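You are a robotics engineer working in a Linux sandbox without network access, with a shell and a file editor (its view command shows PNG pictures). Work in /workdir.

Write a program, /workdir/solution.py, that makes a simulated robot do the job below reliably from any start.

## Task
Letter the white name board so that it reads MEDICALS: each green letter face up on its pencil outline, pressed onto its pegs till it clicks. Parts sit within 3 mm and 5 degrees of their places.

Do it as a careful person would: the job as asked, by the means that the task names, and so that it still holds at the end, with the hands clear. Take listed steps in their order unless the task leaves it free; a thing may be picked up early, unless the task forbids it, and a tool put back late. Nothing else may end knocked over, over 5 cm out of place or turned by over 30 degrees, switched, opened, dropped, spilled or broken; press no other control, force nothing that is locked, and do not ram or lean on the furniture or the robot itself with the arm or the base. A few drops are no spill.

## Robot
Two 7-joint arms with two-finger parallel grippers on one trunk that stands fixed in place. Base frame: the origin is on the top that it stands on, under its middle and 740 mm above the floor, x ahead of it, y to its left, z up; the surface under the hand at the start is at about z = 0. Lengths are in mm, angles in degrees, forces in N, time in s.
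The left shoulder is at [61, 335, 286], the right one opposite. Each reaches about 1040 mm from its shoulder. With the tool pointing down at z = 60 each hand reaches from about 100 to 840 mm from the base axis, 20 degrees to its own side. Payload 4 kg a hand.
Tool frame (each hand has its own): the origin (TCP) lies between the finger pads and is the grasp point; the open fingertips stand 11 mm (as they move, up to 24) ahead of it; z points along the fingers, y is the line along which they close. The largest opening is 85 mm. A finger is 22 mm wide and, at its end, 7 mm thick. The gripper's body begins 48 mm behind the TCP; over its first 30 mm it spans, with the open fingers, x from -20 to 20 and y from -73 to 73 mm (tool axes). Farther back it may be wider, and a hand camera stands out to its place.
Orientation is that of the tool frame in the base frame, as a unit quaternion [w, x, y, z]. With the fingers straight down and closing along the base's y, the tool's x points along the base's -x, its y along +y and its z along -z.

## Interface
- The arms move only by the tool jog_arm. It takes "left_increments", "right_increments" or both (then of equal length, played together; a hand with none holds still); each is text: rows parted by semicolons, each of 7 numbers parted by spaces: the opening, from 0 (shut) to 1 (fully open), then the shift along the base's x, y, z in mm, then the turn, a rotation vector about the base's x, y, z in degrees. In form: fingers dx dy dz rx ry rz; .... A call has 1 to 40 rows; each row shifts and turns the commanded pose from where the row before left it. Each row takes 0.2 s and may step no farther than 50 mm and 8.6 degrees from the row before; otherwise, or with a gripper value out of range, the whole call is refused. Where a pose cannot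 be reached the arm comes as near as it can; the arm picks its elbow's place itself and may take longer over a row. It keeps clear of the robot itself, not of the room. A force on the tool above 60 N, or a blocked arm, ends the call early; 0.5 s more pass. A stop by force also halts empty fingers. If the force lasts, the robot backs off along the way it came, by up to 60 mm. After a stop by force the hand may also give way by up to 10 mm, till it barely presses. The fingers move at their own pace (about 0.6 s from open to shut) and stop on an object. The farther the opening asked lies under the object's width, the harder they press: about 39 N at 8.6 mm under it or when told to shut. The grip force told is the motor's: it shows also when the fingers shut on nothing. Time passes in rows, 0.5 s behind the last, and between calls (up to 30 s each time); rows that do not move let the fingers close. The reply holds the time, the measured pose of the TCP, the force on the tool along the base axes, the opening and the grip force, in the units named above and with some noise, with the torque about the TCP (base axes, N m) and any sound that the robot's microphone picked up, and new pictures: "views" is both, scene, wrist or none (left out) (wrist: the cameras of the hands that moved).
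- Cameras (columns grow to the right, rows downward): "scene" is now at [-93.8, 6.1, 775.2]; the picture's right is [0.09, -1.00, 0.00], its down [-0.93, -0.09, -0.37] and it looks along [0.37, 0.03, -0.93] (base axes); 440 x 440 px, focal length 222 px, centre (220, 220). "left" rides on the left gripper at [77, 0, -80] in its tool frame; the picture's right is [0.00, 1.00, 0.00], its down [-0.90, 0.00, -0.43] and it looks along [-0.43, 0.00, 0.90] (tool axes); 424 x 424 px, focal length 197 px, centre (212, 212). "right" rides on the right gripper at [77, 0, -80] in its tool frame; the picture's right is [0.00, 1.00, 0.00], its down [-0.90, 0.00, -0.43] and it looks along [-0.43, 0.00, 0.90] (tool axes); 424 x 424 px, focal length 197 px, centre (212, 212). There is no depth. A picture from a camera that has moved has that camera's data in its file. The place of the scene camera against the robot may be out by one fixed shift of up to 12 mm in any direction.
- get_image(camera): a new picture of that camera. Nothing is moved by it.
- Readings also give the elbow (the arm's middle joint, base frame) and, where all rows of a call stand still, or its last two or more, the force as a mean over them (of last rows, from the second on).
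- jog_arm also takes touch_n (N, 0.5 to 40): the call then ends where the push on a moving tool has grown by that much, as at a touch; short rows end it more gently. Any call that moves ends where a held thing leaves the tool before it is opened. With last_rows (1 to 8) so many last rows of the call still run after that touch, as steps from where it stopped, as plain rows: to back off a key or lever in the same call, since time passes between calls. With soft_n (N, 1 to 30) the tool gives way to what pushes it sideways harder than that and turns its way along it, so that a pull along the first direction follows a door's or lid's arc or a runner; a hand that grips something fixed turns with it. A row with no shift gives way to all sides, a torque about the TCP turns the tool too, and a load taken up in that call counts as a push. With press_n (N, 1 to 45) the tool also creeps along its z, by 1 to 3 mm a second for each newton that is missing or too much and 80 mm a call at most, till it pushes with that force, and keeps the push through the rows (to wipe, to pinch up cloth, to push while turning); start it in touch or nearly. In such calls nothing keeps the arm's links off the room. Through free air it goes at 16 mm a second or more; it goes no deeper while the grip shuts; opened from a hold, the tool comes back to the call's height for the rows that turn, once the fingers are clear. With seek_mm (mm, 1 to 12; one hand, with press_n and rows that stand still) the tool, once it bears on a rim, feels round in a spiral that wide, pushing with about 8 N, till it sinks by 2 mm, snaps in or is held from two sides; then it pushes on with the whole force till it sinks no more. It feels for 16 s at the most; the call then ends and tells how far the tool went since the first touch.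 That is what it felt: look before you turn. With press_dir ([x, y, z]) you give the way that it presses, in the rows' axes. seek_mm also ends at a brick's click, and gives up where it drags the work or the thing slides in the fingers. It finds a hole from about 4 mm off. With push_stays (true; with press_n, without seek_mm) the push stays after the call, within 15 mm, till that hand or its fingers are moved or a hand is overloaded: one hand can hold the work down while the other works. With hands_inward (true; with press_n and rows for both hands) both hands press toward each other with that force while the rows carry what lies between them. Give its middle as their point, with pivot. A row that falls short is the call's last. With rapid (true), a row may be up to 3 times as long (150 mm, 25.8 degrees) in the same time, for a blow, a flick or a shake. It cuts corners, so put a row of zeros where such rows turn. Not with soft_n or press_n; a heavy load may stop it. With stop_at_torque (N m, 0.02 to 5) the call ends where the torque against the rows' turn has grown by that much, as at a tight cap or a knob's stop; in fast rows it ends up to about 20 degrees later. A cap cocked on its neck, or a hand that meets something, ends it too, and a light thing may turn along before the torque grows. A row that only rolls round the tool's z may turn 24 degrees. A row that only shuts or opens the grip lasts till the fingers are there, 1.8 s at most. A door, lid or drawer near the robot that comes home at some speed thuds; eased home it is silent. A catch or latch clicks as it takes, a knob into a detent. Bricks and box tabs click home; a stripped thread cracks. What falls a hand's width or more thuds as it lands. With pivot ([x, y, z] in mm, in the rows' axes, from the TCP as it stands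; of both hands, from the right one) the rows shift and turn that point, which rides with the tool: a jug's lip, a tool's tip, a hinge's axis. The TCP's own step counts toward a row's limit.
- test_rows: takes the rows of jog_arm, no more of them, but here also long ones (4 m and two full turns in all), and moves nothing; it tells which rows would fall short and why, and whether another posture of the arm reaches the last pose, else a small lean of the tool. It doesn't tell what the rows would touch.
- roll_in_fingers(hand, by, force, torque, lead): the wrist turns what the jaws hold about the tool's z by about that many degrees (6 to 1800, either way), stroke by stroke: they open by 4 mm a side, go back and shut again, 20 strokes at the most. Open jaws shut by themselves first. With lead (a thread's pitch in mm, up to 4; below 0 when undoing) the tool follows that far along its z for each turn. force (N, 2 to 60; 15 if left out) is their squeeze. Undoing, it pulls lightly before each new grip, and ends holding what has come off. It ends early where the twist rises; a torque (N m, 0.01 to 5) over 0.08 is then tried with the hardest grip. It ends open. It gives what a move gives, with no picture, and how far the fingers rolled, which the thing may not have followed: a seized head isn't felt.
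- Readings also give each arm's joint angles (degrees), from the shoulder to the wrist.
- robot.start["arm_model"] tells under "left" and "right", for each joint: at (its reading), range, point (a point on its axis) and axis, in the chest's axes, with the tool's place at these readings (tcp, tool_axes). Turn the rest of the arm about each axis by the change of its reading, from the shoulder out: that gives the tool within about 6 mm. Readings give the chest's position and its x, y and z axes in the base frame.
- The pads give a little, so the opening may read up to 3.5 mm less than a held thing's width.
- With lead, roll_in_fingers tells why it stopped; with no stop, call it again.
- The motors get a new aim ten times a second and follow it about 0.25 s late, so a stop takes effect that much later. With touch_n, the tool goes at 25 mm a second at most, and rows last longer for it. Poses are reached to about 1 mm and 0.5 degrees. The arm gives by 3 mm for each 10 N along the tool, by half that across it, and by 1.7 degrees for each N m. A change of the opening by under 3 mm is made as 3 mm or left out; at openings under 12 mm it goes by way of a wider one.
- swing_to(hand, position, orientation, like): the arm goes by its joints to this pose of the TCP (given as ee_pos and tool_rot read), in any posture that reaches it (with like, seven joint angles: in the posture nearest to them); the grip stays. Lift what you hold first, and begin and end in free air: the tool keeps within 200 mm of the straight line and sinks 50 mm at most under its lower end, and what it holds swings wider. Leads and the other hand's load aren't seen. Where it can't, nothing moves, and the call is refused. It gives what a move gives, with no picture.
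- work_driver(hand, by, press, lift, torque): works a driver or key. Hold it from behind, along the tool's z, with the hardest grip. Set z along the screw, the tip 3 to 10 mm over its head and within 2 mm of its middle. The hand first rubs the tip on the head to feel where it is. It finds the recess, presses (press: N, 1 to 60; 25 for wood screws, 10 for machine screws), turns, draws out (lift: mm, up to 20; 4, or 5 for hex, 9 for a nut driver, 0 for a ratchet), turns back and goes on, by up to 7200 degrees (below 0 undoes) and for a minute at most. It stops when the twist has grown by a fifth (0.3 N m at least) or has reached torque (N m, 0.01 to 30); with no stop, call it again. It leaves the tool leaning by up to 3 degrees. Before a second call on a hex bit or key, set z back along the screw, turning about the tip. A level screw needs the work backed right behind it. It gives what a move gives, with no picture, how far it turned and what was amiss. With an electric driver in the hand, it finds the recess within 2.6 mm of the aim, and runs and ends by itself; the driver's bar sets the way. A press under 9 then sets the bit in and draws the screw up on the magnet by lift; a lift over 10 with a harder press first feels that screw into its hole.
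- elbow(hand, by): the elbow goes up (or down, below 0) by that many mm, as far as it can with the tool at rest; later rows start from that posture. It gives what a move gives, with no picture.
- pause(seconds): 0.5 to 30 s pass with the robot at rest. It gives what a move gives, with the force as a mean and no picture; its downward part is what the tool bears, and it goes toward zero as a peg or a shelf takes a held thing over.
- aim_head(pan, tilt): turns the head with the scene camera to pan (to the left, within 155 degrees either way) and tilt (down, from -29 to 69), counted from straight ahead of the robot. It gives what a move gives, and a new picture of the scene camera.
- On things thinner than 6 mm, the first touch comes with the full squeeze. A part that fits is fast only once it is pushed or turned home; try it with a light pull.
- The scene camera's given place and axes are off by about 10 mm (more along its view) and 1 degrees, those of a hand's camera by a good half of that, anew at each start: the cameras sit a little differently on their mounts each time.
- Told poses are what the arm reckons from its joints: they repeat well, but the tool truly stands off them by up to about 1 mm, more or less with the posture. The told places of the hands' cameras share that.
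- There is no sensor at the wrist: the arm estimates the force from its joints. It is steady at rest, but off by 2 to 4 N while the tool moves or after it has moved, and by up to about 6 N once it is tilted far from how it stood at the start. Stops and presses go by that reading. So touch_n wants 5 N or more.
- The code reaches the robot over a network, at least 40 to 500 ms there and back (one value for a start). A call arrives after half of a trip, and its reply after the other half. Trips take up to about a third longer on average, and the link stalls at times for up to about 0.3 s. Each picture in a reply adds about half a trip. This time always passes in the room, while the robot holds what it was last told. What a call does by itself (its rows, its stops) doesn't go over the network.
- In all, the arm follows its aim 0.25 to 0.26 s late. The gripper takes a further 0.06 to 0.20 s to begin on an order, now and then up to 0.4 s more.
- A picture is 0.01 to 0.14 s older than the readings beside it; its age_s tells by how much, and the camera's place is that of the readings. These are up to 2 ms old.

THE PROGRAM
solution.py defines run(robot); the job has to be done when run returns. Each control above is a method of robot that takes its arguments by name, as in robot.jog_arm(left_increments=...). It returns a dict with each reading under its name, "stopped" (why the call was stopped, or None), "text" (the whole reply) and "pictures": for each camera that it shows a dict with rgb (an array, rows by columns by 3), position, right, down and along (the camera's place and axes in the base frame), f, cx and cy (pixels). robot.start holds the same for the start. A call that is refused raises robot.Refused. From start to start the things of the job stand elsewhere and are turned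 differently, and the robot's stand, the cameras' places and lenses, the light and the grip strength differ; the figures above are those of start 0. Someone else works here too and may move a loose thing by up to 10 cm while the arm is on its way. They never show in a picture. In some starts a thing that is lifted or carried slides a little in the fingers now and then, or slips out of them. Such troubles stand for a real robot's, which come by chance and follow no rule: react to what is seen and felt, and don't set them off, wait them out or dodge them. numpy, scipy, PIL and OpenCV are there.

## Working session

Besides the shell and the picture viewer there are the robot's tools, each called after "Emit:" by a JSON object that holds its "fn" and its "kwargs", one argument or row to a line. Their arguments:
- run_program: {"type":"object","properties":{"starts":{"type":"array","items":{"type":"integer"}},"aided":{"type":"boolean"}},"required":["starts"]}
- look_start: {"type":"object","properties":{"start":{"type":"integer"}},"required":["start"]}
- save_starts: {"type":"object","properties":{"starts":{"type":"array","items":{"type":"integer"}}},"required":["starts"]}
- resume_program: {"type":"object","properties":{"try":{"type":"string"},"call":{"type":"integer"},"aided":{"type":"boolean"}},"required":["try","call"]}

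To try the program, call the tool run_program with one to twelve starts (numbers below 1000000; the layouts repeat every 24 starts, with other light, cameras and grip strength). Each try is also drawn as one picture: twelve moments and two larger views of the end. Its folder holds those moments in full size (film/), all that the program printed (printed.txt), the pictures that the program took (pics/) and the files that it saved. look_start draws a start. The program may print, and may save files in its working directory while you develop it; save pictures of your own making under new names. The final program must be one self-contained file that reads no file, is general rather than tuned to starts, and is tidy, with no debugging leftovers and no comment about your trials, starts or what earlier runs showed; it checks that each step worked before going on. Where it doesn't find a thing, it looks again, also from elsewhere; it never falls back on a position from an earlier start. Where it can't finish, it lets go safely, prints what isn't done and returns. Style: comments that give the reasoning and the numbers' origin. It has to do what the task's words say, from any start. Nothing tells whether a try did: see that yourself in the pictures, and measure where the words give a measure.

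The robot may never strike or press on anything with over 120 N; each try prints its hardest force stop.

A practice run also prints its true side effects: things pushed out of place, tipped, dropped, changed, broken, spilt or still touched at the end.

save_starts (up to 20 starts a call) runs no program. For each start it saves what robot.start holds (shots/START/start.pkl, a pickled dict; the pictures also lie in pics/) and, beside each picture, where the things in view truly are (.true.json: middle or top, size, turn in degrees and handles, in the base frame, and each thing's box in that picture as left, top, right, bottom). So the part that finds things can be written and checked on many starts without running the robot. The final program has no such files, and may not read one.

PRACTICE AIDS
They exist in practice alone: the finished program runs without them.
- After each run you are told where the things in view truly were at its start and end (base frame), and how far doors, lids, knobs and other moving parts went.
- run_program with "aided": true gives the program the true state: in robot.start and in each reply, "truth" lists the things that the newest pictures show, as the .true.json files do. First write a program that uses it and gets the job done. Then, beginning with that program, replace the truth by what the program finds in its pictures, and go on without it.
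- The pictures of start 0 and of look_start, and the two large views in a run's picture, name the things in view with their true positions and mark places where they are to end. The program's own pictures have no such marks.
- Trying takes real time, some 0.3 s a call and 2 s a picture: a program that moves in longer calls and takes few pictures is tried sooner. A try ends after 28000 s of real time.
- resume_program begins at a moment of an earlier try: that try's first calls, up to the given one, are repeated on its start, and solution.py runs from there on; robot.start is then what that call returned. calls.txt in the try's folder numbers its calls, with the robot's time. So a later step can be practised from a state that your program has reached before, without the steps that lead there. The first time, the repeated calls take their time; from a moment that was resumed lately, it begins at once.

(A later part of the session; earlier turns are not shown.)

View /workdir/dev/v.png

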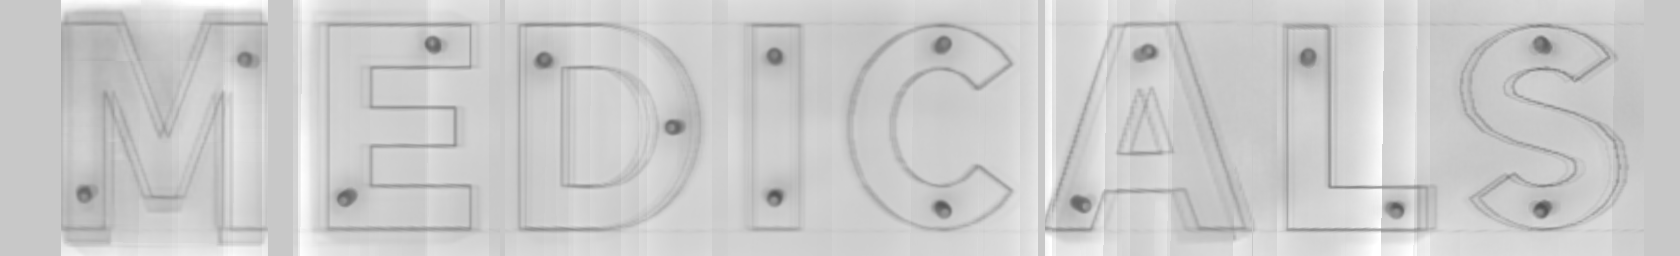

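```bash
cd /workdir && wc -l dev/src/*.py && cat dev/src/a_geometry.py dev/src/b_vision.py
```

```text
  165 dev/src/a_geometry.py
  173 dev/src/b_vision.py
  394 dev/src/c_find.py
  268 dev/src/d_arm.py
   62 dev/src/e_grips.py
  542 dev/src/f_job.py
 1604 total
"""Letter the name board MEDICALS.

The scene camera finds the board and whatever is green. Each hand calibrates its own camera on the
board, then reads the letters by their shape. A letter is gripped by its edges, measured in the
fingers against the board's markings in one and the same picture, lowered onto its pegs and pressed
till it clicks. A letter that lies on its side, or that no hand can take straight to its place, is
first set down on a free spot of the table.

Lengths are in mm, angles in degrees, forces in N. A pose is a 4 x 4 matrix.
"""
import copy
import itertools
from collections import namedtuple

import cv2
import numpy as np
from numpy.linalg import inv, norm
from scipy.optimize import least_squares
from scipy.spatial.transform import Rotation


# ---------------------------------------------------------------- poses

def shift(x=0.0, y=0.0, z=0.0):
    pose = np.eye(4)
    pose[:3, 3] = x, y, z
    return pose


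def turn(axis, angle):
    i, j = {"x": (1, 2), "y": (2, 0), "z": (0, 1)}[axis]
    c, s = np.cos(np.radians(angle)), np.sin(np.radians(angle))
    pose = np.eye(4)
    pose[i, i], pose[i, j], pose[j, i], pose[j, j] = c, -s, s, c
    return pose


def nudge(six):
    """The pose of a shift and a rotation vector."""
    pose = shift(*six[:3])
    pose[:3, :3] = Rotation.from_rotvec(six[3:], degrees=True).as_matrix()
    return pose


def step_between(start, end):
    """Shift and rotation vector, in base axes, that lead from one pose to another."""
    spin = Rotation.from_matrix(end[:3, :3] @ start[:3, :3].T).as_rotvec(degrees=True)
    return np.r_[end[:3, 3] - start[:3, 3], spin]


def carry(pose, points):
    return np.asarray(points, float) @ pose[:3, :3].T + pose[:3, 3]


def bearing(vector):
    return np.degrees(np.arctan2(vector[1], vector[0]))


def lean(pose):
    """Angle of a pose's z axis from the vertical."""
    return np.degrees(np.arccos(np.clip(pose[2, 2], -1, 1)))


def wrap(angle):
    return (angle + 180) % 360 - 180


def at_height(points, z):
    points = np.asarray(points, float)
    return np.concatenate([points, np.full_like(points[..., :1], z)], -1)


def grid(xs, ys, z):
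    """Points of a level plane, as a picture whose rows go with y and whose columns go with x."""
    return at_height(np.stack(np.meshgrid(xs, ys), -1), z)


def pointing(heading, tilt):
    """Tool axes, fingers down, with the hand camera toward heading; tilt raises the camera's side."""
    return turn("z", heading) @ turn("x", 180) @ turn("y", tilt)


# ---------------------------------------------------------------- the board and its letters
# The shapes are measured off the board, in rectified close-ups of its pencil outlines. A letter's
# frame has its origin in the middle of its back, x along the writing and z toward its face; the
# board's frame has the same axes, in the middle of its top.

WORD = "MEDICALS"
THICK = 16.0                 # of a letter
BOARD_TOP = 18.0             # above the table
BOARD_HALF = (235.0, 70.0)
BAND_HALF = (228.0, 63.0)    # middle line of the green border
PEG_HIGH = 7.0
PENCIL_INSET = 0.27          # the pencil line runs this far inside a letter's edge
PLACE_X = dict(zip(WORD, (-169, -111, -58, -16.5, 23.5, 77, 129, 175)))
PLACE_Y = -20.0
BAR_WIDE = 12.5              # the I
LYING = shift(-THICK / 2, 0, BAR_WIDE / 2) @ turn("y", 90)   # the I on its side, facing along x


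def mirrored(half, factor):
    return half + [(x * factor[0], y * factor[1]) for x, y in reversed(half)]


S_HALF = [(17.27, 18.6), (12.9, 22.95), (6.6, 25.9), (-0.5, 26.95), (-7.8, 25.65), (-14.1, 22.1),
          (-18.25, 17.05), (-19.85, 10.95), (-18.4, 3.9), (-14, -0.8), (-7.85, -3.7), (0.1, -5.95),
          (5.6, -7.6), (8.2, -9.2), (8.1, -12.15), (4.65, -14.7), (-0.45, -15.6), (-4.7, -14.6),
          (-8.2, -12.26)]

# Outer rings run anticlockwise and holes clockwise, so the letter is always on the left.
OUTLINES = {
    "M": [mirrored([(0, -18.5), (4.15, -18.5), (14.3, 8.9), (14.4, -26.7), (25.6, -26.7),
                    (25.6, 26.7), (11.2, 26.7), (0, -3.15)], (-1, 1))],
    "E": [mirrored([(-18.7, -26.7), (18.7, -26.7), (18.7, -15.5), (-7.55, -15.5), (-7.55, -5),
                    (14.7, -5)], (1, -1))],
    "D": [mirrored([(-21.65, -26.7), (-1.4, -26.7), (3.5, -25.9), (9.1, -23.7), (14.4, -19.3),
                    (18.35, -13.7), (20.7, -7.6), (21.85, 0)], (1, -1)),
          mirrored([(-10.45, 15.5), (-2.5, 15.5), (2.35, 14.55), (6.6, 11.3), (9.35, 6.6),
                    (10.7, 0)], (1, -1))],
    "I": [mirrored([(6, -26.7), (6, 26.7)], (-1, 1))],
    "C": [mirrored([(-10.2, 0), (-8.95, 6.3), (-6.25, 11.2), (-2, 14.5), (3.2, 15.6), (8.05, 13.9),
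                    (12.2, 10.05), (20.85, 16.6), (17, 21.3), (10.95, 25.05), (4.6, 26.8),
                    (-2.1, 26.35), (-8.4, 23.8), (-13.35, 19.9), (-17.5, 14.7), (-20.2, 7.7),
                    (-21.35, 0)], (1, -1))],
    "A": [mirrored([(8.9, -16.65), (12.35, -26.7), (24.45, -26.7), (6.75, 26.7)], (-1, 1)),
          [(5.6, -6.87), (-5.6, -6.87), (0, 10.2)]],
    "L": [[(-17.5, -26.7), (17.5, -26.7), (17.5, -15.5), (-6.4, -15.5), (-6.4, 26.7),
           (-17.5, 26.7)]],
    "S": [S_HALF + [(-x, -y) for x, y in S_HALF]],
}

# Points on a line or an edge that a picture can show, each with its normal. Layer names the colour
# measure; width is that of a dark line, or 0 for an edge whose colour lies behind the normal.
Marks = namedtuple("Marks", "points normals layer width")


def marks_along(rings, spacing, z, layer, width=0.0, outset=0.0):
    points, normals = [], []
    for ring in rings:
        for a, b in zip(np.array(ring, float), np.roll(ring, -1, axis=0)):
            length = norm(b - a)
            if length < 2:
                continue
            along = (b - a) / length
            normal = np.array([along[1], -along[0]])
            # Blur rounds the corners, so the points keep 1.2 mm away from them.
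            count = max(1, round((length - 2.4) / spacing))
            for s in 1.2 + (length - 2.4) * (np.arange(count) + 0.5) / count:
                points.append(a + s * along + outset * normal)
                normals.append(normal)
    return Marks(at_height(points, z), at_height(normals, 0), layer, width)


def place_of(name):
    return shift(PLACE_X[name], PLACE_Y)


FACES = {name: marks_along(OUTLINES[name], 1.5, THICK, "green", outset=PENCIL_INSET)
         for name in WORD}
PENCIL = {name: marks_along([np.add(ring, (PLACE_X[name], PLACE_Y)) for ring in OUTLINES[name]],
                            3.0, 0, "light", 0.5) for name in WORD}
CORNERS = [(-1, -1), (1, -1), (1, 1), (-1, 1)]
BAND = marks_along([np.multiply(BAND_HALF, CORNERS)], 4.0, 0, "light", 3.0)
RIM = marks_along([np.multiply(BOARD_HALF, CORNERS)], 3.0, 0, None).points


# ---------------------------------------------------------------- measuring in pictures

class View:
    """A picture with its camera. The mount, once it is known, corrects the camera's told pose."""

    def __init__(self, reply, camera, mount=None):
        picture = reply["pictures"][camera]
        r, g, b = cv2.split(picture["rgb"].astype(np.float32))
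        # Red is the channel in which the green border and the blue table are darkest.
        self.layers = {"light": r, "green": g - (r + b) / 2, "red": r - (g + b) / 2,
                       "blue": (b - r) / (b + r + 10), "grey": (r + g + b) / 3,
                       "luma": 0.3 * r + 0.59 * g + 0.11 * b}
        axes = np.stack([picture["right"], picture["down"], picture["along"]], 1)
        self.told = shift(*picture["position"])
        self.told[:3, :3] = Rotation.from_matrix(axes).as_matrix()
        self.mount, self.on_hand = mount, camera != "scene"
        self.focal = picture["f"]
        self.centre = np.array([picture["cx"], picture["cy"]]) - 0.5

    @property
    def camera(self):
        return self.told if self.mount is None else self.told @ self.mount

    @property
    def doubt(self):
        """The angle in radians by which a line of sight may be off, its origin's error included."""
        return 0.005 if self.mount is not None else 0.018 if self.on_hand else 0.028

    def pixels(self, points):
        seen = carry(inv(self.camera), points)
        return seen[..., :2] / np.maximum(seen[..., 2:], 1.0) * self.focal + self.centre

    def sample(self, layer, points):
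        """A layer's values at a 2D array of points; NaN outside the picture."""
        where = self.pixels(points).astype(np.float32)
        return cv2.remap(self.layers[layer], where[..., 0], where[..., 1], cv2.INTER_LINEAR,
                         borderValue=np.nan)

    def clear(self, points):
        """Which points a hand camera shows above its fingers, or between them when they are open."""
        across, down = np.moveaxis(self.pixels(points) - self.centre, -1, 0) / self.focal
        between = (np.abs(across) < 0.22) & (down < 0.6)
        return (np.abs(across) < 1.05) & (down > -1.05) & ((down < 0.09) | between)

    def covered(self, letters, heights):
        """The pixels that these letters, given with their poses, take up at these heights in them."""
        mask = np.zeros(self.layers["green"].shape, np.uint8)
        for (name, pose), z in itertools.product(letters.items(), heights):
            rings = [self.pixels(carry(pose, at_height(ring, z))) for ring in OUTLINES[name]]
            if np.abs(rings[0]).max() < 2000:
                cv2.fillPoly(mask, [np.round(ring * 8).astype(np.int32) for ring in rings], 1, shift=3)
        return cv2.dilate(mask, np.ones((3, 3))).astype(np.float32)

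    def onto(self, points, z):
        """Where the lines of sight through points meet the level z."""
        eye = self.camera[:3, 3]
        return eye + (points - eye) * (z - eye[2]) / (points[..., 2:] - eye[2])


# Where marks were found: the marks' own points, the pixels, and the normals in the picture.
# Shown is the sum of the squared x parts of the normals of all marks that weren't hidden.
Trace = namedtuple("Trace", "points normals pixels across shown")


def trace(view, pose, marks, reach, faint=False):
    """Look for each mark along its normal, up to reach mm from where the pose puts it.

    With faint, a step in brightness stands in for a green edge that doesn't show.
    """
    here = view.pixels(carry(pose, marks.points))
    tangents = np.cross(marks.normals, (0, 0, 1))
    along = view.pixels(carry(pose, marks.points + tangents)) - here
    across = along[:, ::-1] * (1, -1) / (norm(along, axis=1, keepdims=True) + 1e-9)
    pixel = max(norm(carry(inv(view.camera) @ pose, marks.points), axis=1).min(), 100) / view.focal
    pitch = pixel / 4
    # The profile is compared half a line's width plus the blur to either side of each spot.
    side = round((marks.width / 2 + (2.0 if marks.width else 1.0) * pixel) / pitch)
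    count = round(reach / pitch) + side
    offsets = np.arange(-count - side, count + side + 1) * pitch
    spots = carry(pose, marks.points[:, None] + marks.normals[:, None] * offsets[:, None])
    profile = view.sample(marks.layer, spots)
    before, middle, after = profile[:, :-2 * side], profile[:, side:-side], profile[:, 2 * side:]
    offsets = offsets[side:-side]
    if marks.width:
        # A line is darker than both of its sides, which are alike; that rules out plain edges.
        white = np.maximum(before, after) + 30
        response = ((before + after) / 2 - middle) / white
        merit = response - np.abs(before - after) / white
        least = 0.15 if marks.width > 1 else 0.025
    else:
        response = merit = before - after
        least = 5.0 if marks.layer == "green" else 15.0
    if faint:
        # Glare or shade can take the green out of a face; then a tenth of its brightness will do.
        # Three profiles side by side even out the grain.
        luma = sum(view.sample("luma", spots + aside * tangents[:, None] @ pose[:3, :3].T)
                   for aside in (-0.6, 0, 0.6)) / 3
        before, after = luma[:, :-2 * side], luma[:, 2 * side:]
        pale = ~(merit[:, np.abs(offsets) <= reach] > least).any(1, keepdims=True)
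        response = merit = np.where(
            pale, 10 * least * np.abs(before - after) / (np.maximum(before, after) + 30), merit)
    response, merit = np.nan_to_num(response), np.nan_to_num(merit)
    merit = merit * (np.abs(offsets) <= reach) * (1 - 0.4 * (offsets / reach) ** 2)
    best, rows = merit.argmax(1), np.arange(len(merit))
    near = np.abs(np.arange(len(offsets)) - best[:, None]) <= 1.5 * side
    weight = np.clip(response - 0.4 * response[rows, best, None], 0, None) * near
    offset = weight @ offsets / (weight.sum(1) + 1e-9)
    if marks.layer == "green":
        # The cameras blur colour twice as much as brightness, so a step in brightness that lies
        # within a pixel tells better where the edge is. Light mixes before the gamma of 2.2.
        bright = np.nan_to_num(view.sample("luma", spots)) ** 2.2
        step = np.abs(bright[:, side + 2:2 - side] - bright[:, side - 2:-2 - side])
        step *= np.abs(offsets - offset[:, None]) < 1.5 * pixel
        top = step.max(1)
        weight = np.clip(step - 0.5 * top[:, None], 0, None)
        clear = top > 0.3 * bright[rows, best + side]
        offset = np.where(clear, weight @ offsets / (weight.sum(1) + 1e-9), offset)
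    # Fingers and letters are far darker in red than the board, even in the hand's shadow.
    shown = np.isfinite(profile).all(1)
    if marks.layer != "green":
        shown &= view.sample("light", carry(pose, marks.points)[None])[0] > 30
        shown &= np.nan_to_num(view.sample("light", spots)).max(1) > 70
        # At a grazing angle, with over 3 mm to a pixel, the board's markings run together.
        beside = view.pixels(carry(pose, marks.points + marks.normals)) - here
        shown &= np.abs((beside * across).sum(1)) > 1 / 3
    found = shown & (merit[rows, best] > least)
    pixels = view.pixels(carry(pose, marks.points + marks.normals * offset[:, None]))
    return Trace(marks.points[found], marks.normals[found], pixels[found], across[found],
                 (marks.normals[shown, 0] ** 2).sum())


def misses(view, pose, traces, swell=0.0):
    """Distances in pixels between the marks, moved outward by swell, and where they were found."""
    return np.concatenate([
        ((view.pixels(carry(pose, t.points + swell * t.normals)) - t.pixels) * t.across).sum(1)
        for t in traces])


def solve(errors, spread, first):
    """Parameters that make pixel errors small, given how far from 0 each is expected to be.

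    Neighbouring marks err alike, so each counts as good to half a pixel only. The Cauchy loss
    lets stray marks go, and also an expectation that the picture clearly contradicts.
    """
    spread = np.array(spread, float)
    result = least_squares(lambda x: np.r_[errors(x * spread) / 0.5, x], first / spread,
                           loss="cauchy", max_nfev=25)
    return result.x * spread


Fit = namedtuple("Fit", "pose share share_x firm_x")


def fit(view, pose, all_marks, spread, reaches, faint=False):
    """Refine a pose on a picture, in rounds of ever shorter reach.

    Spread gives the expected error of the pose in its own axes, and that of the edges' swell (blur
    and exposure move all edges of a thing outward or inward alike). Returns the pose, and for the
    marks the share that lie right and the share and amount of those that fix the pose along x.
    Faint edges are easily mistaken, so they count only in the rounds of the shortest reach.
    """
    found, x = pose, np.zeros(7)
    for reach in reaches:
        traces = [trace(view, found, marks, reach, faint and reach <= 2) for marks in all_marks]
        x = solve(lambda x: misses(view, pose @ nudge(x[:6]), traces, x[6]), spread, x)
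        found = pose @ nudge(x[:6])
    # A mark lies right within 0.8 pixels or, close to the camera, within half a millimetre.
    off = misses(view, found, traces, x[6])
    right = np.abs(off) < np.maximum(np.abs(misses(view, found, traces, x[6] + 0.5) - off), 0.8)
    firm = (np.concatenate([t.normals for t in traces])[right, 0] ** 2).sum()
    return Fit(found, right.sum() / sum(len(marks.points) for marks in all_marks),
               firm / (sum(t.shown for t in traces) + 1), firm)
```

```bash
cd /workdir && cat dev/src/c_find.py
```

```text
# ---------------------------------------------------------------- finding the board

def table_seen(view, points):
    """Where the blue table shows, among points of which it takes up a good part.

    Cameras have a colour cast, so the table is its own measure: white and grey things are less
    blue by 0.1 at least. Nearly black or blown-out pixels have no colour to go by.
    """
    blue, grey = view.sample("blue", points), view.sample("grey", points)
    lit = (grey > 40) & (grey < 230)
    return lit & (blue > np.percentile([*blue[lit], 0], 90) - 0.08)


def guess_board(view, middle, span):
    """The board's pose to about 5 mm, within span of middle, or None.

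    A model of a white board with red writing along its top, ringed by table, is tried at all
    places and headings. Whatever is dark or out of the picture counts neither for nor against.
    """
    cell, half = 5.0, 55
    steps = np.arange(-span - half * cell, span + half * cell + 1, cell)
    points = grid(middle[0] + steps, middle[1] + steps, BOARD_TOP)
    table = table_seen(view, points)
    light = view.sample("light", points)
    white = ((light > 110) & ~table).astype(np.float32) - table
    red = np.nan_to_num(np.clip(view.sample("red", points) / (light + 20) * 3 - 0.3, 0, 1))
    local = grid(*[np.arange(-half, half + 1) * cell] * 2, 0)
    best = (0.0, None)
    for heading in range(0, 360, 3):
        x, y, _ = np.moveaxis(carry(turn("z", -heading), local), -1, 0)
        out = np.maximum(np.abs(x) - BOARD_HALF[0], np.abs(y) - BOARD_HALF[1])
        inside, ring = out < 0, (out > 0) & (out < 30)
        writing = (np.abs(x) < 137) & (y > 15) & (y < 48)
        shape = inside / inside.sum() - ring / ring.sum()
        paint = writing / writing.sum() - 2 * (inside & ~writing) / inside.sum()
        score = (cv2.matchTemplate(white, shape.astype(np.float32), cv2.TM_CCORR) / 2
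                 + cv2.matchTemplate(red, paint.astype(np.float32), cv2.TM_CCORR))
        _, top, _, (column, row) = cv2.minMaxLoc(score)
        if top > best[0]:
            best = (top, shift(*points[row + half, column + half]) @ turn("z", heading))
    return best[1] if best[0] > 0.6 else None


def fit_board(view, pose, marks, rough):
    """The board as this picture shows it, or None if its markings aren't near the given pose."""
    starts = [pose]
    if rough:
        # Only the border is far enough from other lines for a wide search. With its ends out of
        # the picture it says nothing about the place along the board, so several are tried.
        pose = fit(view, pose, [BAND], (8, 8, 6, 1, 1, 2, 0.01), (14, 8, 4)).pose
        starts = [pose @ shift(x) for x in range(-21, 22, 7)]
    best = max((fit(view, start, marks, (3, 3, 2, 0.4, 0.4, 1, 0.1), (5, 3, 2)) for start in starts),
               key=lambda found: found.firm_x)
    return best.pose if best.share_x > 0.55 and best.firm_x > 20 else None


def calibrate(views, poses, marks):
    """The camera's mount and the board's pose from views of it, each with its own fitted pose.

    The board lies level at a known height. Seen from several headings and places, only the true
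    mount makes it stand still. Also returns the largest disagreement in mm that is left.
    """
    traces = [[trace(view, pose, m, 2) for m in marks] for view, pose in zip(views, poses)]
    start = level(poses[0], BOARD_TOP)

    def errors(x):
        for view in views:
            view.mount = nudge(x[:6])
        board = start @ nudge((x[6], x[7], 0, 0, 0, x[8]))
        return [misses(view, board, t) for view, t in zip(views, traces)]

    spread = np.array((10, 10, 10, 2, 2, 2, 20, 20, 3), float)
    x = least_squares(lambda x: np.r_[np.concatenate(errors(x * spread)), x], np.zeros(9),
                      loss="soft_l1").x * spread
    x = solve(lambda x: np.concatenate(errors(x)), spread, x)
    worst = max(np.percentile(np.abs(e), 80) for e in errors(x))
    return nudge(x[:6]), start @ nudge((x[6], x[7], 0, 0, 0, x[8])), worst


def level(pose, z):
    return shift(*pose[:2, 3], z) @ turn("z", bearing(pose[:, 0]))


def learn_writing(views, poses):
    """Marks on the edges of the board's red writing, which no letter ever covers."""
    cell = 0.5
    points = grid(np.arange(-200, 200, cell), np.arange(10, 56, cell), 0)
    total = weights = 1e-9
    for view, pose in zip(views, poses):
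        spots = carry(pose, points)
        light = view.sample("light", spots)
        # Near views count most; fingers in the way are dark.
        weight = (light > 70) * (200 / norm(spots - view.camera[:3, 3], axis=-1)) ** 6
        total = total + weight * np.nan_to_num(view.sample("red", spots))
        weights = weights + weight
    red = cv2.GaussianBlur(total / weights, (0, 0), 1.0)
    edge = (np.percentile(red, 97) + np.percentile(red, 30)) / 2
    down, right = np.gradient(red, cell)
    slope = np.hypot(right, down) + 1e-9
    away = (red - edge) / slope
    rows, columns = np.nonzero((np.abs(away) < cell / 2) & (slope > 0.3 * edge))
    rows, columns = rows[::5], columns[::5]
    normals = at_height(-np.stack([right, down], -1) / slope[..., None], 0)[rows, columns]
    return Marks(points[rows, columns] + normals * away[rows, columns, None], normals, "red", 0.0)


# ---------------------------------------------------------------- finding the letters

CELL = 2.0   # of the rectified pictures in which letters are read
KEYS = [(name, heading) for name in WORD for heading in range(0, 360, 6)]


def stencil(name, heading):
    """A letter's face on 40 x 40 cells, with zero mean and unit length, for correlation."""
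    fine = np.zeros((320, 320), np.uint8)
    rings = [carry(turn("z", heading), at_height(ring, 0))[:, :2] for ring in OUTLINES[name]]
    cv2.fillPoly(fine, [np.round(ring * 8 / CELL + 159.5).astype(np.int32) for ring in rings], 255)
    face = cv2.resize(fine, (40, 40), interpolation=cv2.INTER_AREA).ravel().astype(np.float32)
    return (face - face.mean()) / norm(face - face.mean())


STENCILS = np.array([stencil(*key) for key in KEYS])


def green_patches(view, points, cell, board):
    """The middles of the green patches of about a letter's size among a grid of points."""
    green = np.nan_to_num(view.sample("green", points))
    mask = (green > 6) & (green > 0.16 * view.sample("grey", points))
    # Yellow passes that test, and so do the board's own sides.
    mask &= view.sample("red", points) < 0
    mask &= (off_board(board, view.onto(points, 0)) > 3) | (off_board(board, points) < -10)
    # 5 mm drops the board's border (3 mm) and keeps the letters' strokes (11 mm).
    size = int(5 / cell) + 1
    mask = cv2.morphologyEx(mask.astype(np.uint8), cv2.MORPH_OPEN, np.ones((size, size)))
    count, labels, stats, _ = cv2.connectedComponentsWithStats(mask)
    return [points[labels == k].mean(0) for k in range(1, count)
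            if 250 < stats[k, cv2.CC_STAT_AREA] * cell ** 2 < 9000]


def off_board(board, points):
    """How far points lie outside the board's outline; below 0 inside."""
    return (np.abs(carry(inv(board), points)[..., :2]) - BOARD_HALF).max(-1)


def match_letters(view, plane, names):
    """For each name its likeness and best pose, its back on a plane near that plane's origin."""
    steps = (np.arange(60) - 29.5) * CELL
    green = np.nan_to_num(view.sample("green", carry(plane, grid(steps, steps, THICK))))
    # Faces are more than twice as green as the letters' sides.
    face = np.clip(green / max(np.percentile(green[15:45, 15:45], 93), 10), 0.3, 0.7)
    windows = np.lib.stride_tricks.sliding_window_view(face, (40, 40)).reshape(-1, 1600)
    windows = windows - windows.mean(1, keepdims=True)
    likeness = windows @ STENCILS.T / (norm(windows, axis=1, keepdims=True) + 1e-3)
    matches = []
    for name in names:
        own = likeness * [key[0] == name for key in KEYS]
        window, k = np.unravel_index(own.argmax(), own.shape)
        row, column = divmod(window, 21)
        pose = shift((column - 10) * CELL, (row - 10) * CELL) @ turn("z", KEYS[k][1])
        matches.append((own.max(), name, plane @ pose))
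    return sorted(matches, key=lambda match: -match[0])


FLAT = (3, 3, 0.7, 0.3, 0.3, 4, 0.2)   # expected errors of a letter that lies on the table
ASKEW = (3, 3, 4, 6, 6, 4, 0.2)        # and of one that may lean on something


def fit_lying(view, name, pose):
    """A loose letter's exact pose, or None if its outline isn't near the given one."""
    base = BOARD_TOP if pose[2, 3] > BOARD_TOP / 2 else 0.0
    flat = fit(view, pose, [FACES[name]], FLAT, (5, 3, 2, 2))
    if flat.share < 0.85:
        askew = fit(view, pose, [FACES[name]], ASKEW, (5, 3, 2, 2))
        if askew.share > max(flat.share + 0.1, 0.75):
            return askew.pose
    if flat.share < 0.7:
        return None
    if flat.pose[2, 3] > base + 3.5 or lean(flat.pose) > 5:
        return flat.pose
    # It lies flat, so its height is known better than the picture tells it.
    face = view.onto(carry(flat.pose, (0, 0, THICK)), base + THICK)
    return shift(*face[:2], base) @ turn("z", bearing(flat.pose[:, 0]))


def find_bar(view, plane):
    """The rough frame of a bar like the I at a plane's origin, or None.

    The frame stands under the top's far edge, with x across the bar and toward the camera.
    """
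    steps = np.arange(-50.0, 51)
    points = carry(plane, grid(steps, steps, 14))
    green = cv2.GaussianBlur(np.nan_to_num(view.sample("green", points)), (0, 0), 1.0)
    grey = np.nanmedian(view.sample("grey", points[15:-15, 15:-15]))
    floor = max(min(0.55 * np.median(green[47:54, 47:54]), 0.4 * grey), 4)
    labels = cv2.connectedComponents((green > floor).astype(np.uint8))[1]
    if not labels[50, 50]:
        return None
    cells = np.argwhere(labels == labels[50, 50])[:, ::-1].astype(np.float32) - 50
    middle, size, angle = cv2.minAreaRect(cells)
    width, length = sorted(size)
    if not (48 < length < 72 and 10 < width < 38 and len(cells) > 0.78 * width * length):
        return None
    bar = plane @ shift(*middle) @ turn("z", angle if size[0] < size[1] else angle + 90)
    if carry(inv(bar), view.camera[:3, 3])[0] < 0:
        bar = bar @ turn("z", 180)
    eye = carry(inv(bar), view.camera[:3, 3] - (0, 0, 14))
    slant = np.abs(eye[:2]) / eye[2]
    if width > 22 + THICK * slant[0] or length > 60 + THICK * slant[1]:
        return None
    # The edges far from the camera are those of the top; the near ones may belong to the sides.
    return bar @ shift(-width / 2, np.sign(eye[1]) * (27.5 - length / 2))


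def bar_section(view, bar):
    """The width of the bar's top, which is the I's face or one of its sides, and where it begins."""
    starts = np.arange(-8, 8, 0.25)

    def step(layer, x, z):
        before, after = (view.sample(layer, carry(bar, grid(starts + x + side, np.arange(-20, 21), z)))
                         for side in (-0.7, 0.7))
        return np.nan_to_num(after - before).mean(0)

    def edge(x, z, greener):
        """The logarithm lets a faint edge between top and side count beside the strong outer ones."""
        green = step("green", x, z)
        green = np.clip(greener * green, 0, None) if greener else np.abs(green)
        return np.log(np.abs(step("luma", x, z)) + 2 * green + 3)

    options = []
    for wide, high in ((BAR_WIDE, THICK), (THICK, BAR_WIDE)):
        score = edge(0, high, 1) + edge(wide, high, 0) + edge(wide, 0, -1)
        options.append((score.max(), wide, starts[score.argmax()]))
    log("section", round(options[0][0] - options[1][0], 2))
    return max(options)[1:]


def hole_depth(view, back):
    """How much darker than the rest the two peg holes are, if this pose is that of the I."""
    strip = view.sample("luma", carry(back, grid(np.arange(-3.5, 3.6, 0.5), np.arange(-23, 23.1, 0.5), 0)))
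    dark = np.nan_to_num(1 - strip / (np.median(strip, 0) + 1))
    dark = cv2.blur(dark, (5, 5))
    # The holes are 36 mm apart, which is 72 rows.
    return np.minimum(dark[:-72], dark[72:])[4:-4, 3:-3].max()


def read_bar(view, plane, former):
    """The pose of the I, on whichever side it lies, if the patch at the plane's origin is a bar.

    Where the picture can't tell to which side the face of a lying I looks, a former pose decides.
    """
    bar = find_bar(view, plane)
    if bar is None:
        return None
    wide, start = bar_section(view, bar)
    middle = bar @ shift(start + wide / 2)
    if wide == BAR_WIDE:
        face_down = middle @ shift(z=THICK) @ turn("y", 180)
        log("top holes", round(hole_depth(view, face_down), 2))
        return face_down if hole_depth(view, face_down) > 0.25 else fit_lying(view, "I", middle)
    toward, away = middle @ LYING, middle @ turn("z", 180) @ LYING
    eye = carry(inv(middle), view.camera[:3, 3])
    log("side holes", round(hole_depth(view, away), 2), round((eye[0] - 8) / eye[2], 2), round(norm(eye)))
    if hole_depth(view, away) > 0.25:
        return away
    # The near side has to be some 6 pixels high for its holes to show for certain.
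    certain = BAR_WIDE * (eye[0] - THICK / 2) / (eye @ eye) * view.focal > 6
    return toward if certain or former is None or former[:3, 2] @ bar[:3, 0] > 0 else away


def read_patch(view, plane, former):
    """The name and pose of the letter that lies on a plane at its origin, or twice None."""
    pose = read_bar(view, plane, former)
    if pose is not None:
        return "I", pose
    for likeness, name, pose in match_letters(view, plane, WORD.replace("I", ""))[:2]:
        if likeness > 0.55:
            pose = fit_lying(view, name, pose)
            if pose is not None:
                return name, pose
    return None, None


def read_letters(view, board, seated, known):
    """The poses of the loose letters that a hand camera's picture shows well."""
    # The seated letters are blanked, or a letter that has fallen against them would merge with them.
    view = copy.copy(view)
    blank = view.covered(seated, np.linspace(0, THICK, 9))
    view.layers = {**view.layers, "green": view.layers["green"] * (1 - blank)}
    eye = view.camera[:3, 3]
    steps = np.arange(-330, 331, CELL)
    ahead = view.onto(eye + view.camera[:3, 2], THICK)
    points = grid(ahead[0] + steps, ahead[1] + steps, THICK)
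    found = {}
    for middle in green_patches(view, points, CELL, board):
        # Beyond 450 mm a stroke is under 5 pixels wide; at a flat angle the sides hide the gaps.
        if norm(middle - eye) > min(450, 2 * (eye[2] - THICK)):
            continue
        # A letter that has slipped from the fingers may lie on the board, askew on its pegs.
        raised = view.onto(middle, BOARD_TOP + THICK)
        planes = [shift(*middle[:2], 0)] if off_board(board, middle) > 0 else []
        if off_board(board, raised) < 15:
            planes.append(shift(*raised[:2], BOARD_TOP))
        for plane in planes:
            name, pose = read_patch(view, plane, known.get("I"))
            # A part of a letter can pass for another letter, so all around it has to show.
            if name and view.clear(carry(pose, FACES[name].points * (1.2, 1.1, 1))).all():
                found[name] = pose
                break
    return {name: pose for name, pose in found.items() if name not in seated}


def face_apart(one, other):
    """The distance between the middles of a letter's face in two poses."""
    return norm(carry(one, (0, 0, THICK)) - carry(other, (0, 0, THICK)))


def lies_at(view, name, place):
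    """Whether a picture shows a letter within 2 mm and 3 degrees of its place on the board."""
    # One picture tells little about depth and lean, so they are taken to be right unless it objects.
    found = fit(view, place, [FACES[name]], (0.5, 0.5, 0.3, 0.1, 0.1, 0.7, 0.2), (3, 2))
    log("lies", name, round(found.share, 2), step_between(place, found.pose))
    return (found.share > 0.7 and face_apart(place, found.pose) < 2
            and norm(step_between(place, found.pose)[3:]) < 3)


def find_hold(view, name, tool, hold, seated):
    """The tool's pose in the frame of the letter that it holds, or None if that has slid far."""
    letter = tool @ inv(hold)
    points, normals = FACES[name][:2]
    x, y, _ = np.abs(carry(inv(hold), points)).T
    # The pads give, and hide 0.7 mm of the edges that they touch.
    pinched = (x < 12) & (y > y[x < 12].max(initial=0) - 0.8)
    points = points - 0.7 * normals * pinched[:, None]
    # An edge doesn't show against the face of another letter.
    view.layers["behind"] = view.covered(seated, [THICK])
    shows = view.sample("behind", carry(letter, points + 1.5 * normals)[None])[0] == 0
    # In this frame the pads let the letter slide along x and z, and turn about y.
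    frame = shift(*hold[:2, 3]) @ turn("z", bearing(hold[:, 1]) + 90)
    marks = Marks(carry(inv(frame), points[shows]), normals[shows] @ frame[:3, :3], "green", 0.0)
    if shows.sum() < 20:
        return None
    found = fit(view, letter @ frame, [marks], (2, 1, 1.5, 0.7, 2, 1.5, 0.3), (5, 3, 3, 2, 2), True)
    log("hand", name, "%.2f %.2f %.2f" % (found.share, found.share_x, shows.mean()), step_between(np.eye(4), inv(letter @ frame) @ found.pose))
    return frame @ inv(found.pose) @ tool if found.share > 0.83 and found.share_x > 0.8 else None


# ---------------------------------------------------------------- the room

class Room:
    """A map of where any picture has shown bare table, and of the distances to everything else."""

    CELL = 10.0
    POINTS = grid(np.arange(-200, 1300, CELL), np.arange(-1000, 1200, CELL), 0)

    def __init__(self):
        self.seen = np.zeros(self.POINTS.shape[:2], np.uint8)
        self.certain = self.seen.copy()   # table even if the camera's told pose is off
        self.maps = {}

    def distances(self, mask):
        return self.CELL * cv2.distanceTransform(mask, cv2.DIST_L2, 5)

    def note(self, view, board):
        eye = view.camera[:3, 3]
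        far = norm(self.POINTS - eye, axis=-1)
        shown = table_seen(view, self.POINTS) & (far < 2.3 * eye[2])
        if view.on_hand:
            # The fingers, in the lower half of the picture, have a blue sheen.
            shown &= view.pixels(self.POINTS)[..., 1] < view.centre[1]
        shown = cv2.medianBlur(shown.astype(np.uint8), 3)
        self.seen |= shown
        self.certain |= self.distances(shown) > view.doubt * far ** 2 / eye[2]
        # Only the largest piece is the table; a window may be blue as well.
        _, labels, stats, _ = cv2.connectedComponentsWithStats(self.seen, connectivity=4)
        bare = (labels == 1 + np.argmax([*stats[1:, cv2.CC_STAT_AREA], 0])).astype(np.uint8)
        if not (bare & self.certain).any():
            return
        table = cv2.fillConvexPoly(0 * bare, cv2.convexHull(cv2.findNonZero(bare & self.certain)), 1)
        # The small things on the table are under 50 mm high. What is over 170 mm across both ways,
        # other than the board, may be a wall or stand tall.
        taken = 1 - bare
        if board is not None:
            taken[off_board(board, self.POINTS) < 25] = 0
        tall = cv2.morphologyEx(taken, cv2.MORPH_OPEN, np.ones((17, 17)))
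        for name, free in (("low", bare & self.certain), ("tall", table & ~tall), ("edge", table)):
            self.maps[name] = self.distances(free) - self.distances(1 - free)

    def gap(self, name, points):
        """Distance to the nearest "low" thing, "tall" thing or table "edge"; below 0 beyond it."""
        where = np.round((np.asarray(points)[..., :2] - self.POINTS[0, 0, :2]) / self.CELL)
        where = np.clip(where.astype(int), 0, np.subtract(self.seen.shape[::-1], 1))
        return self.maps[name][where[..., 1], where[..., 0]]
```

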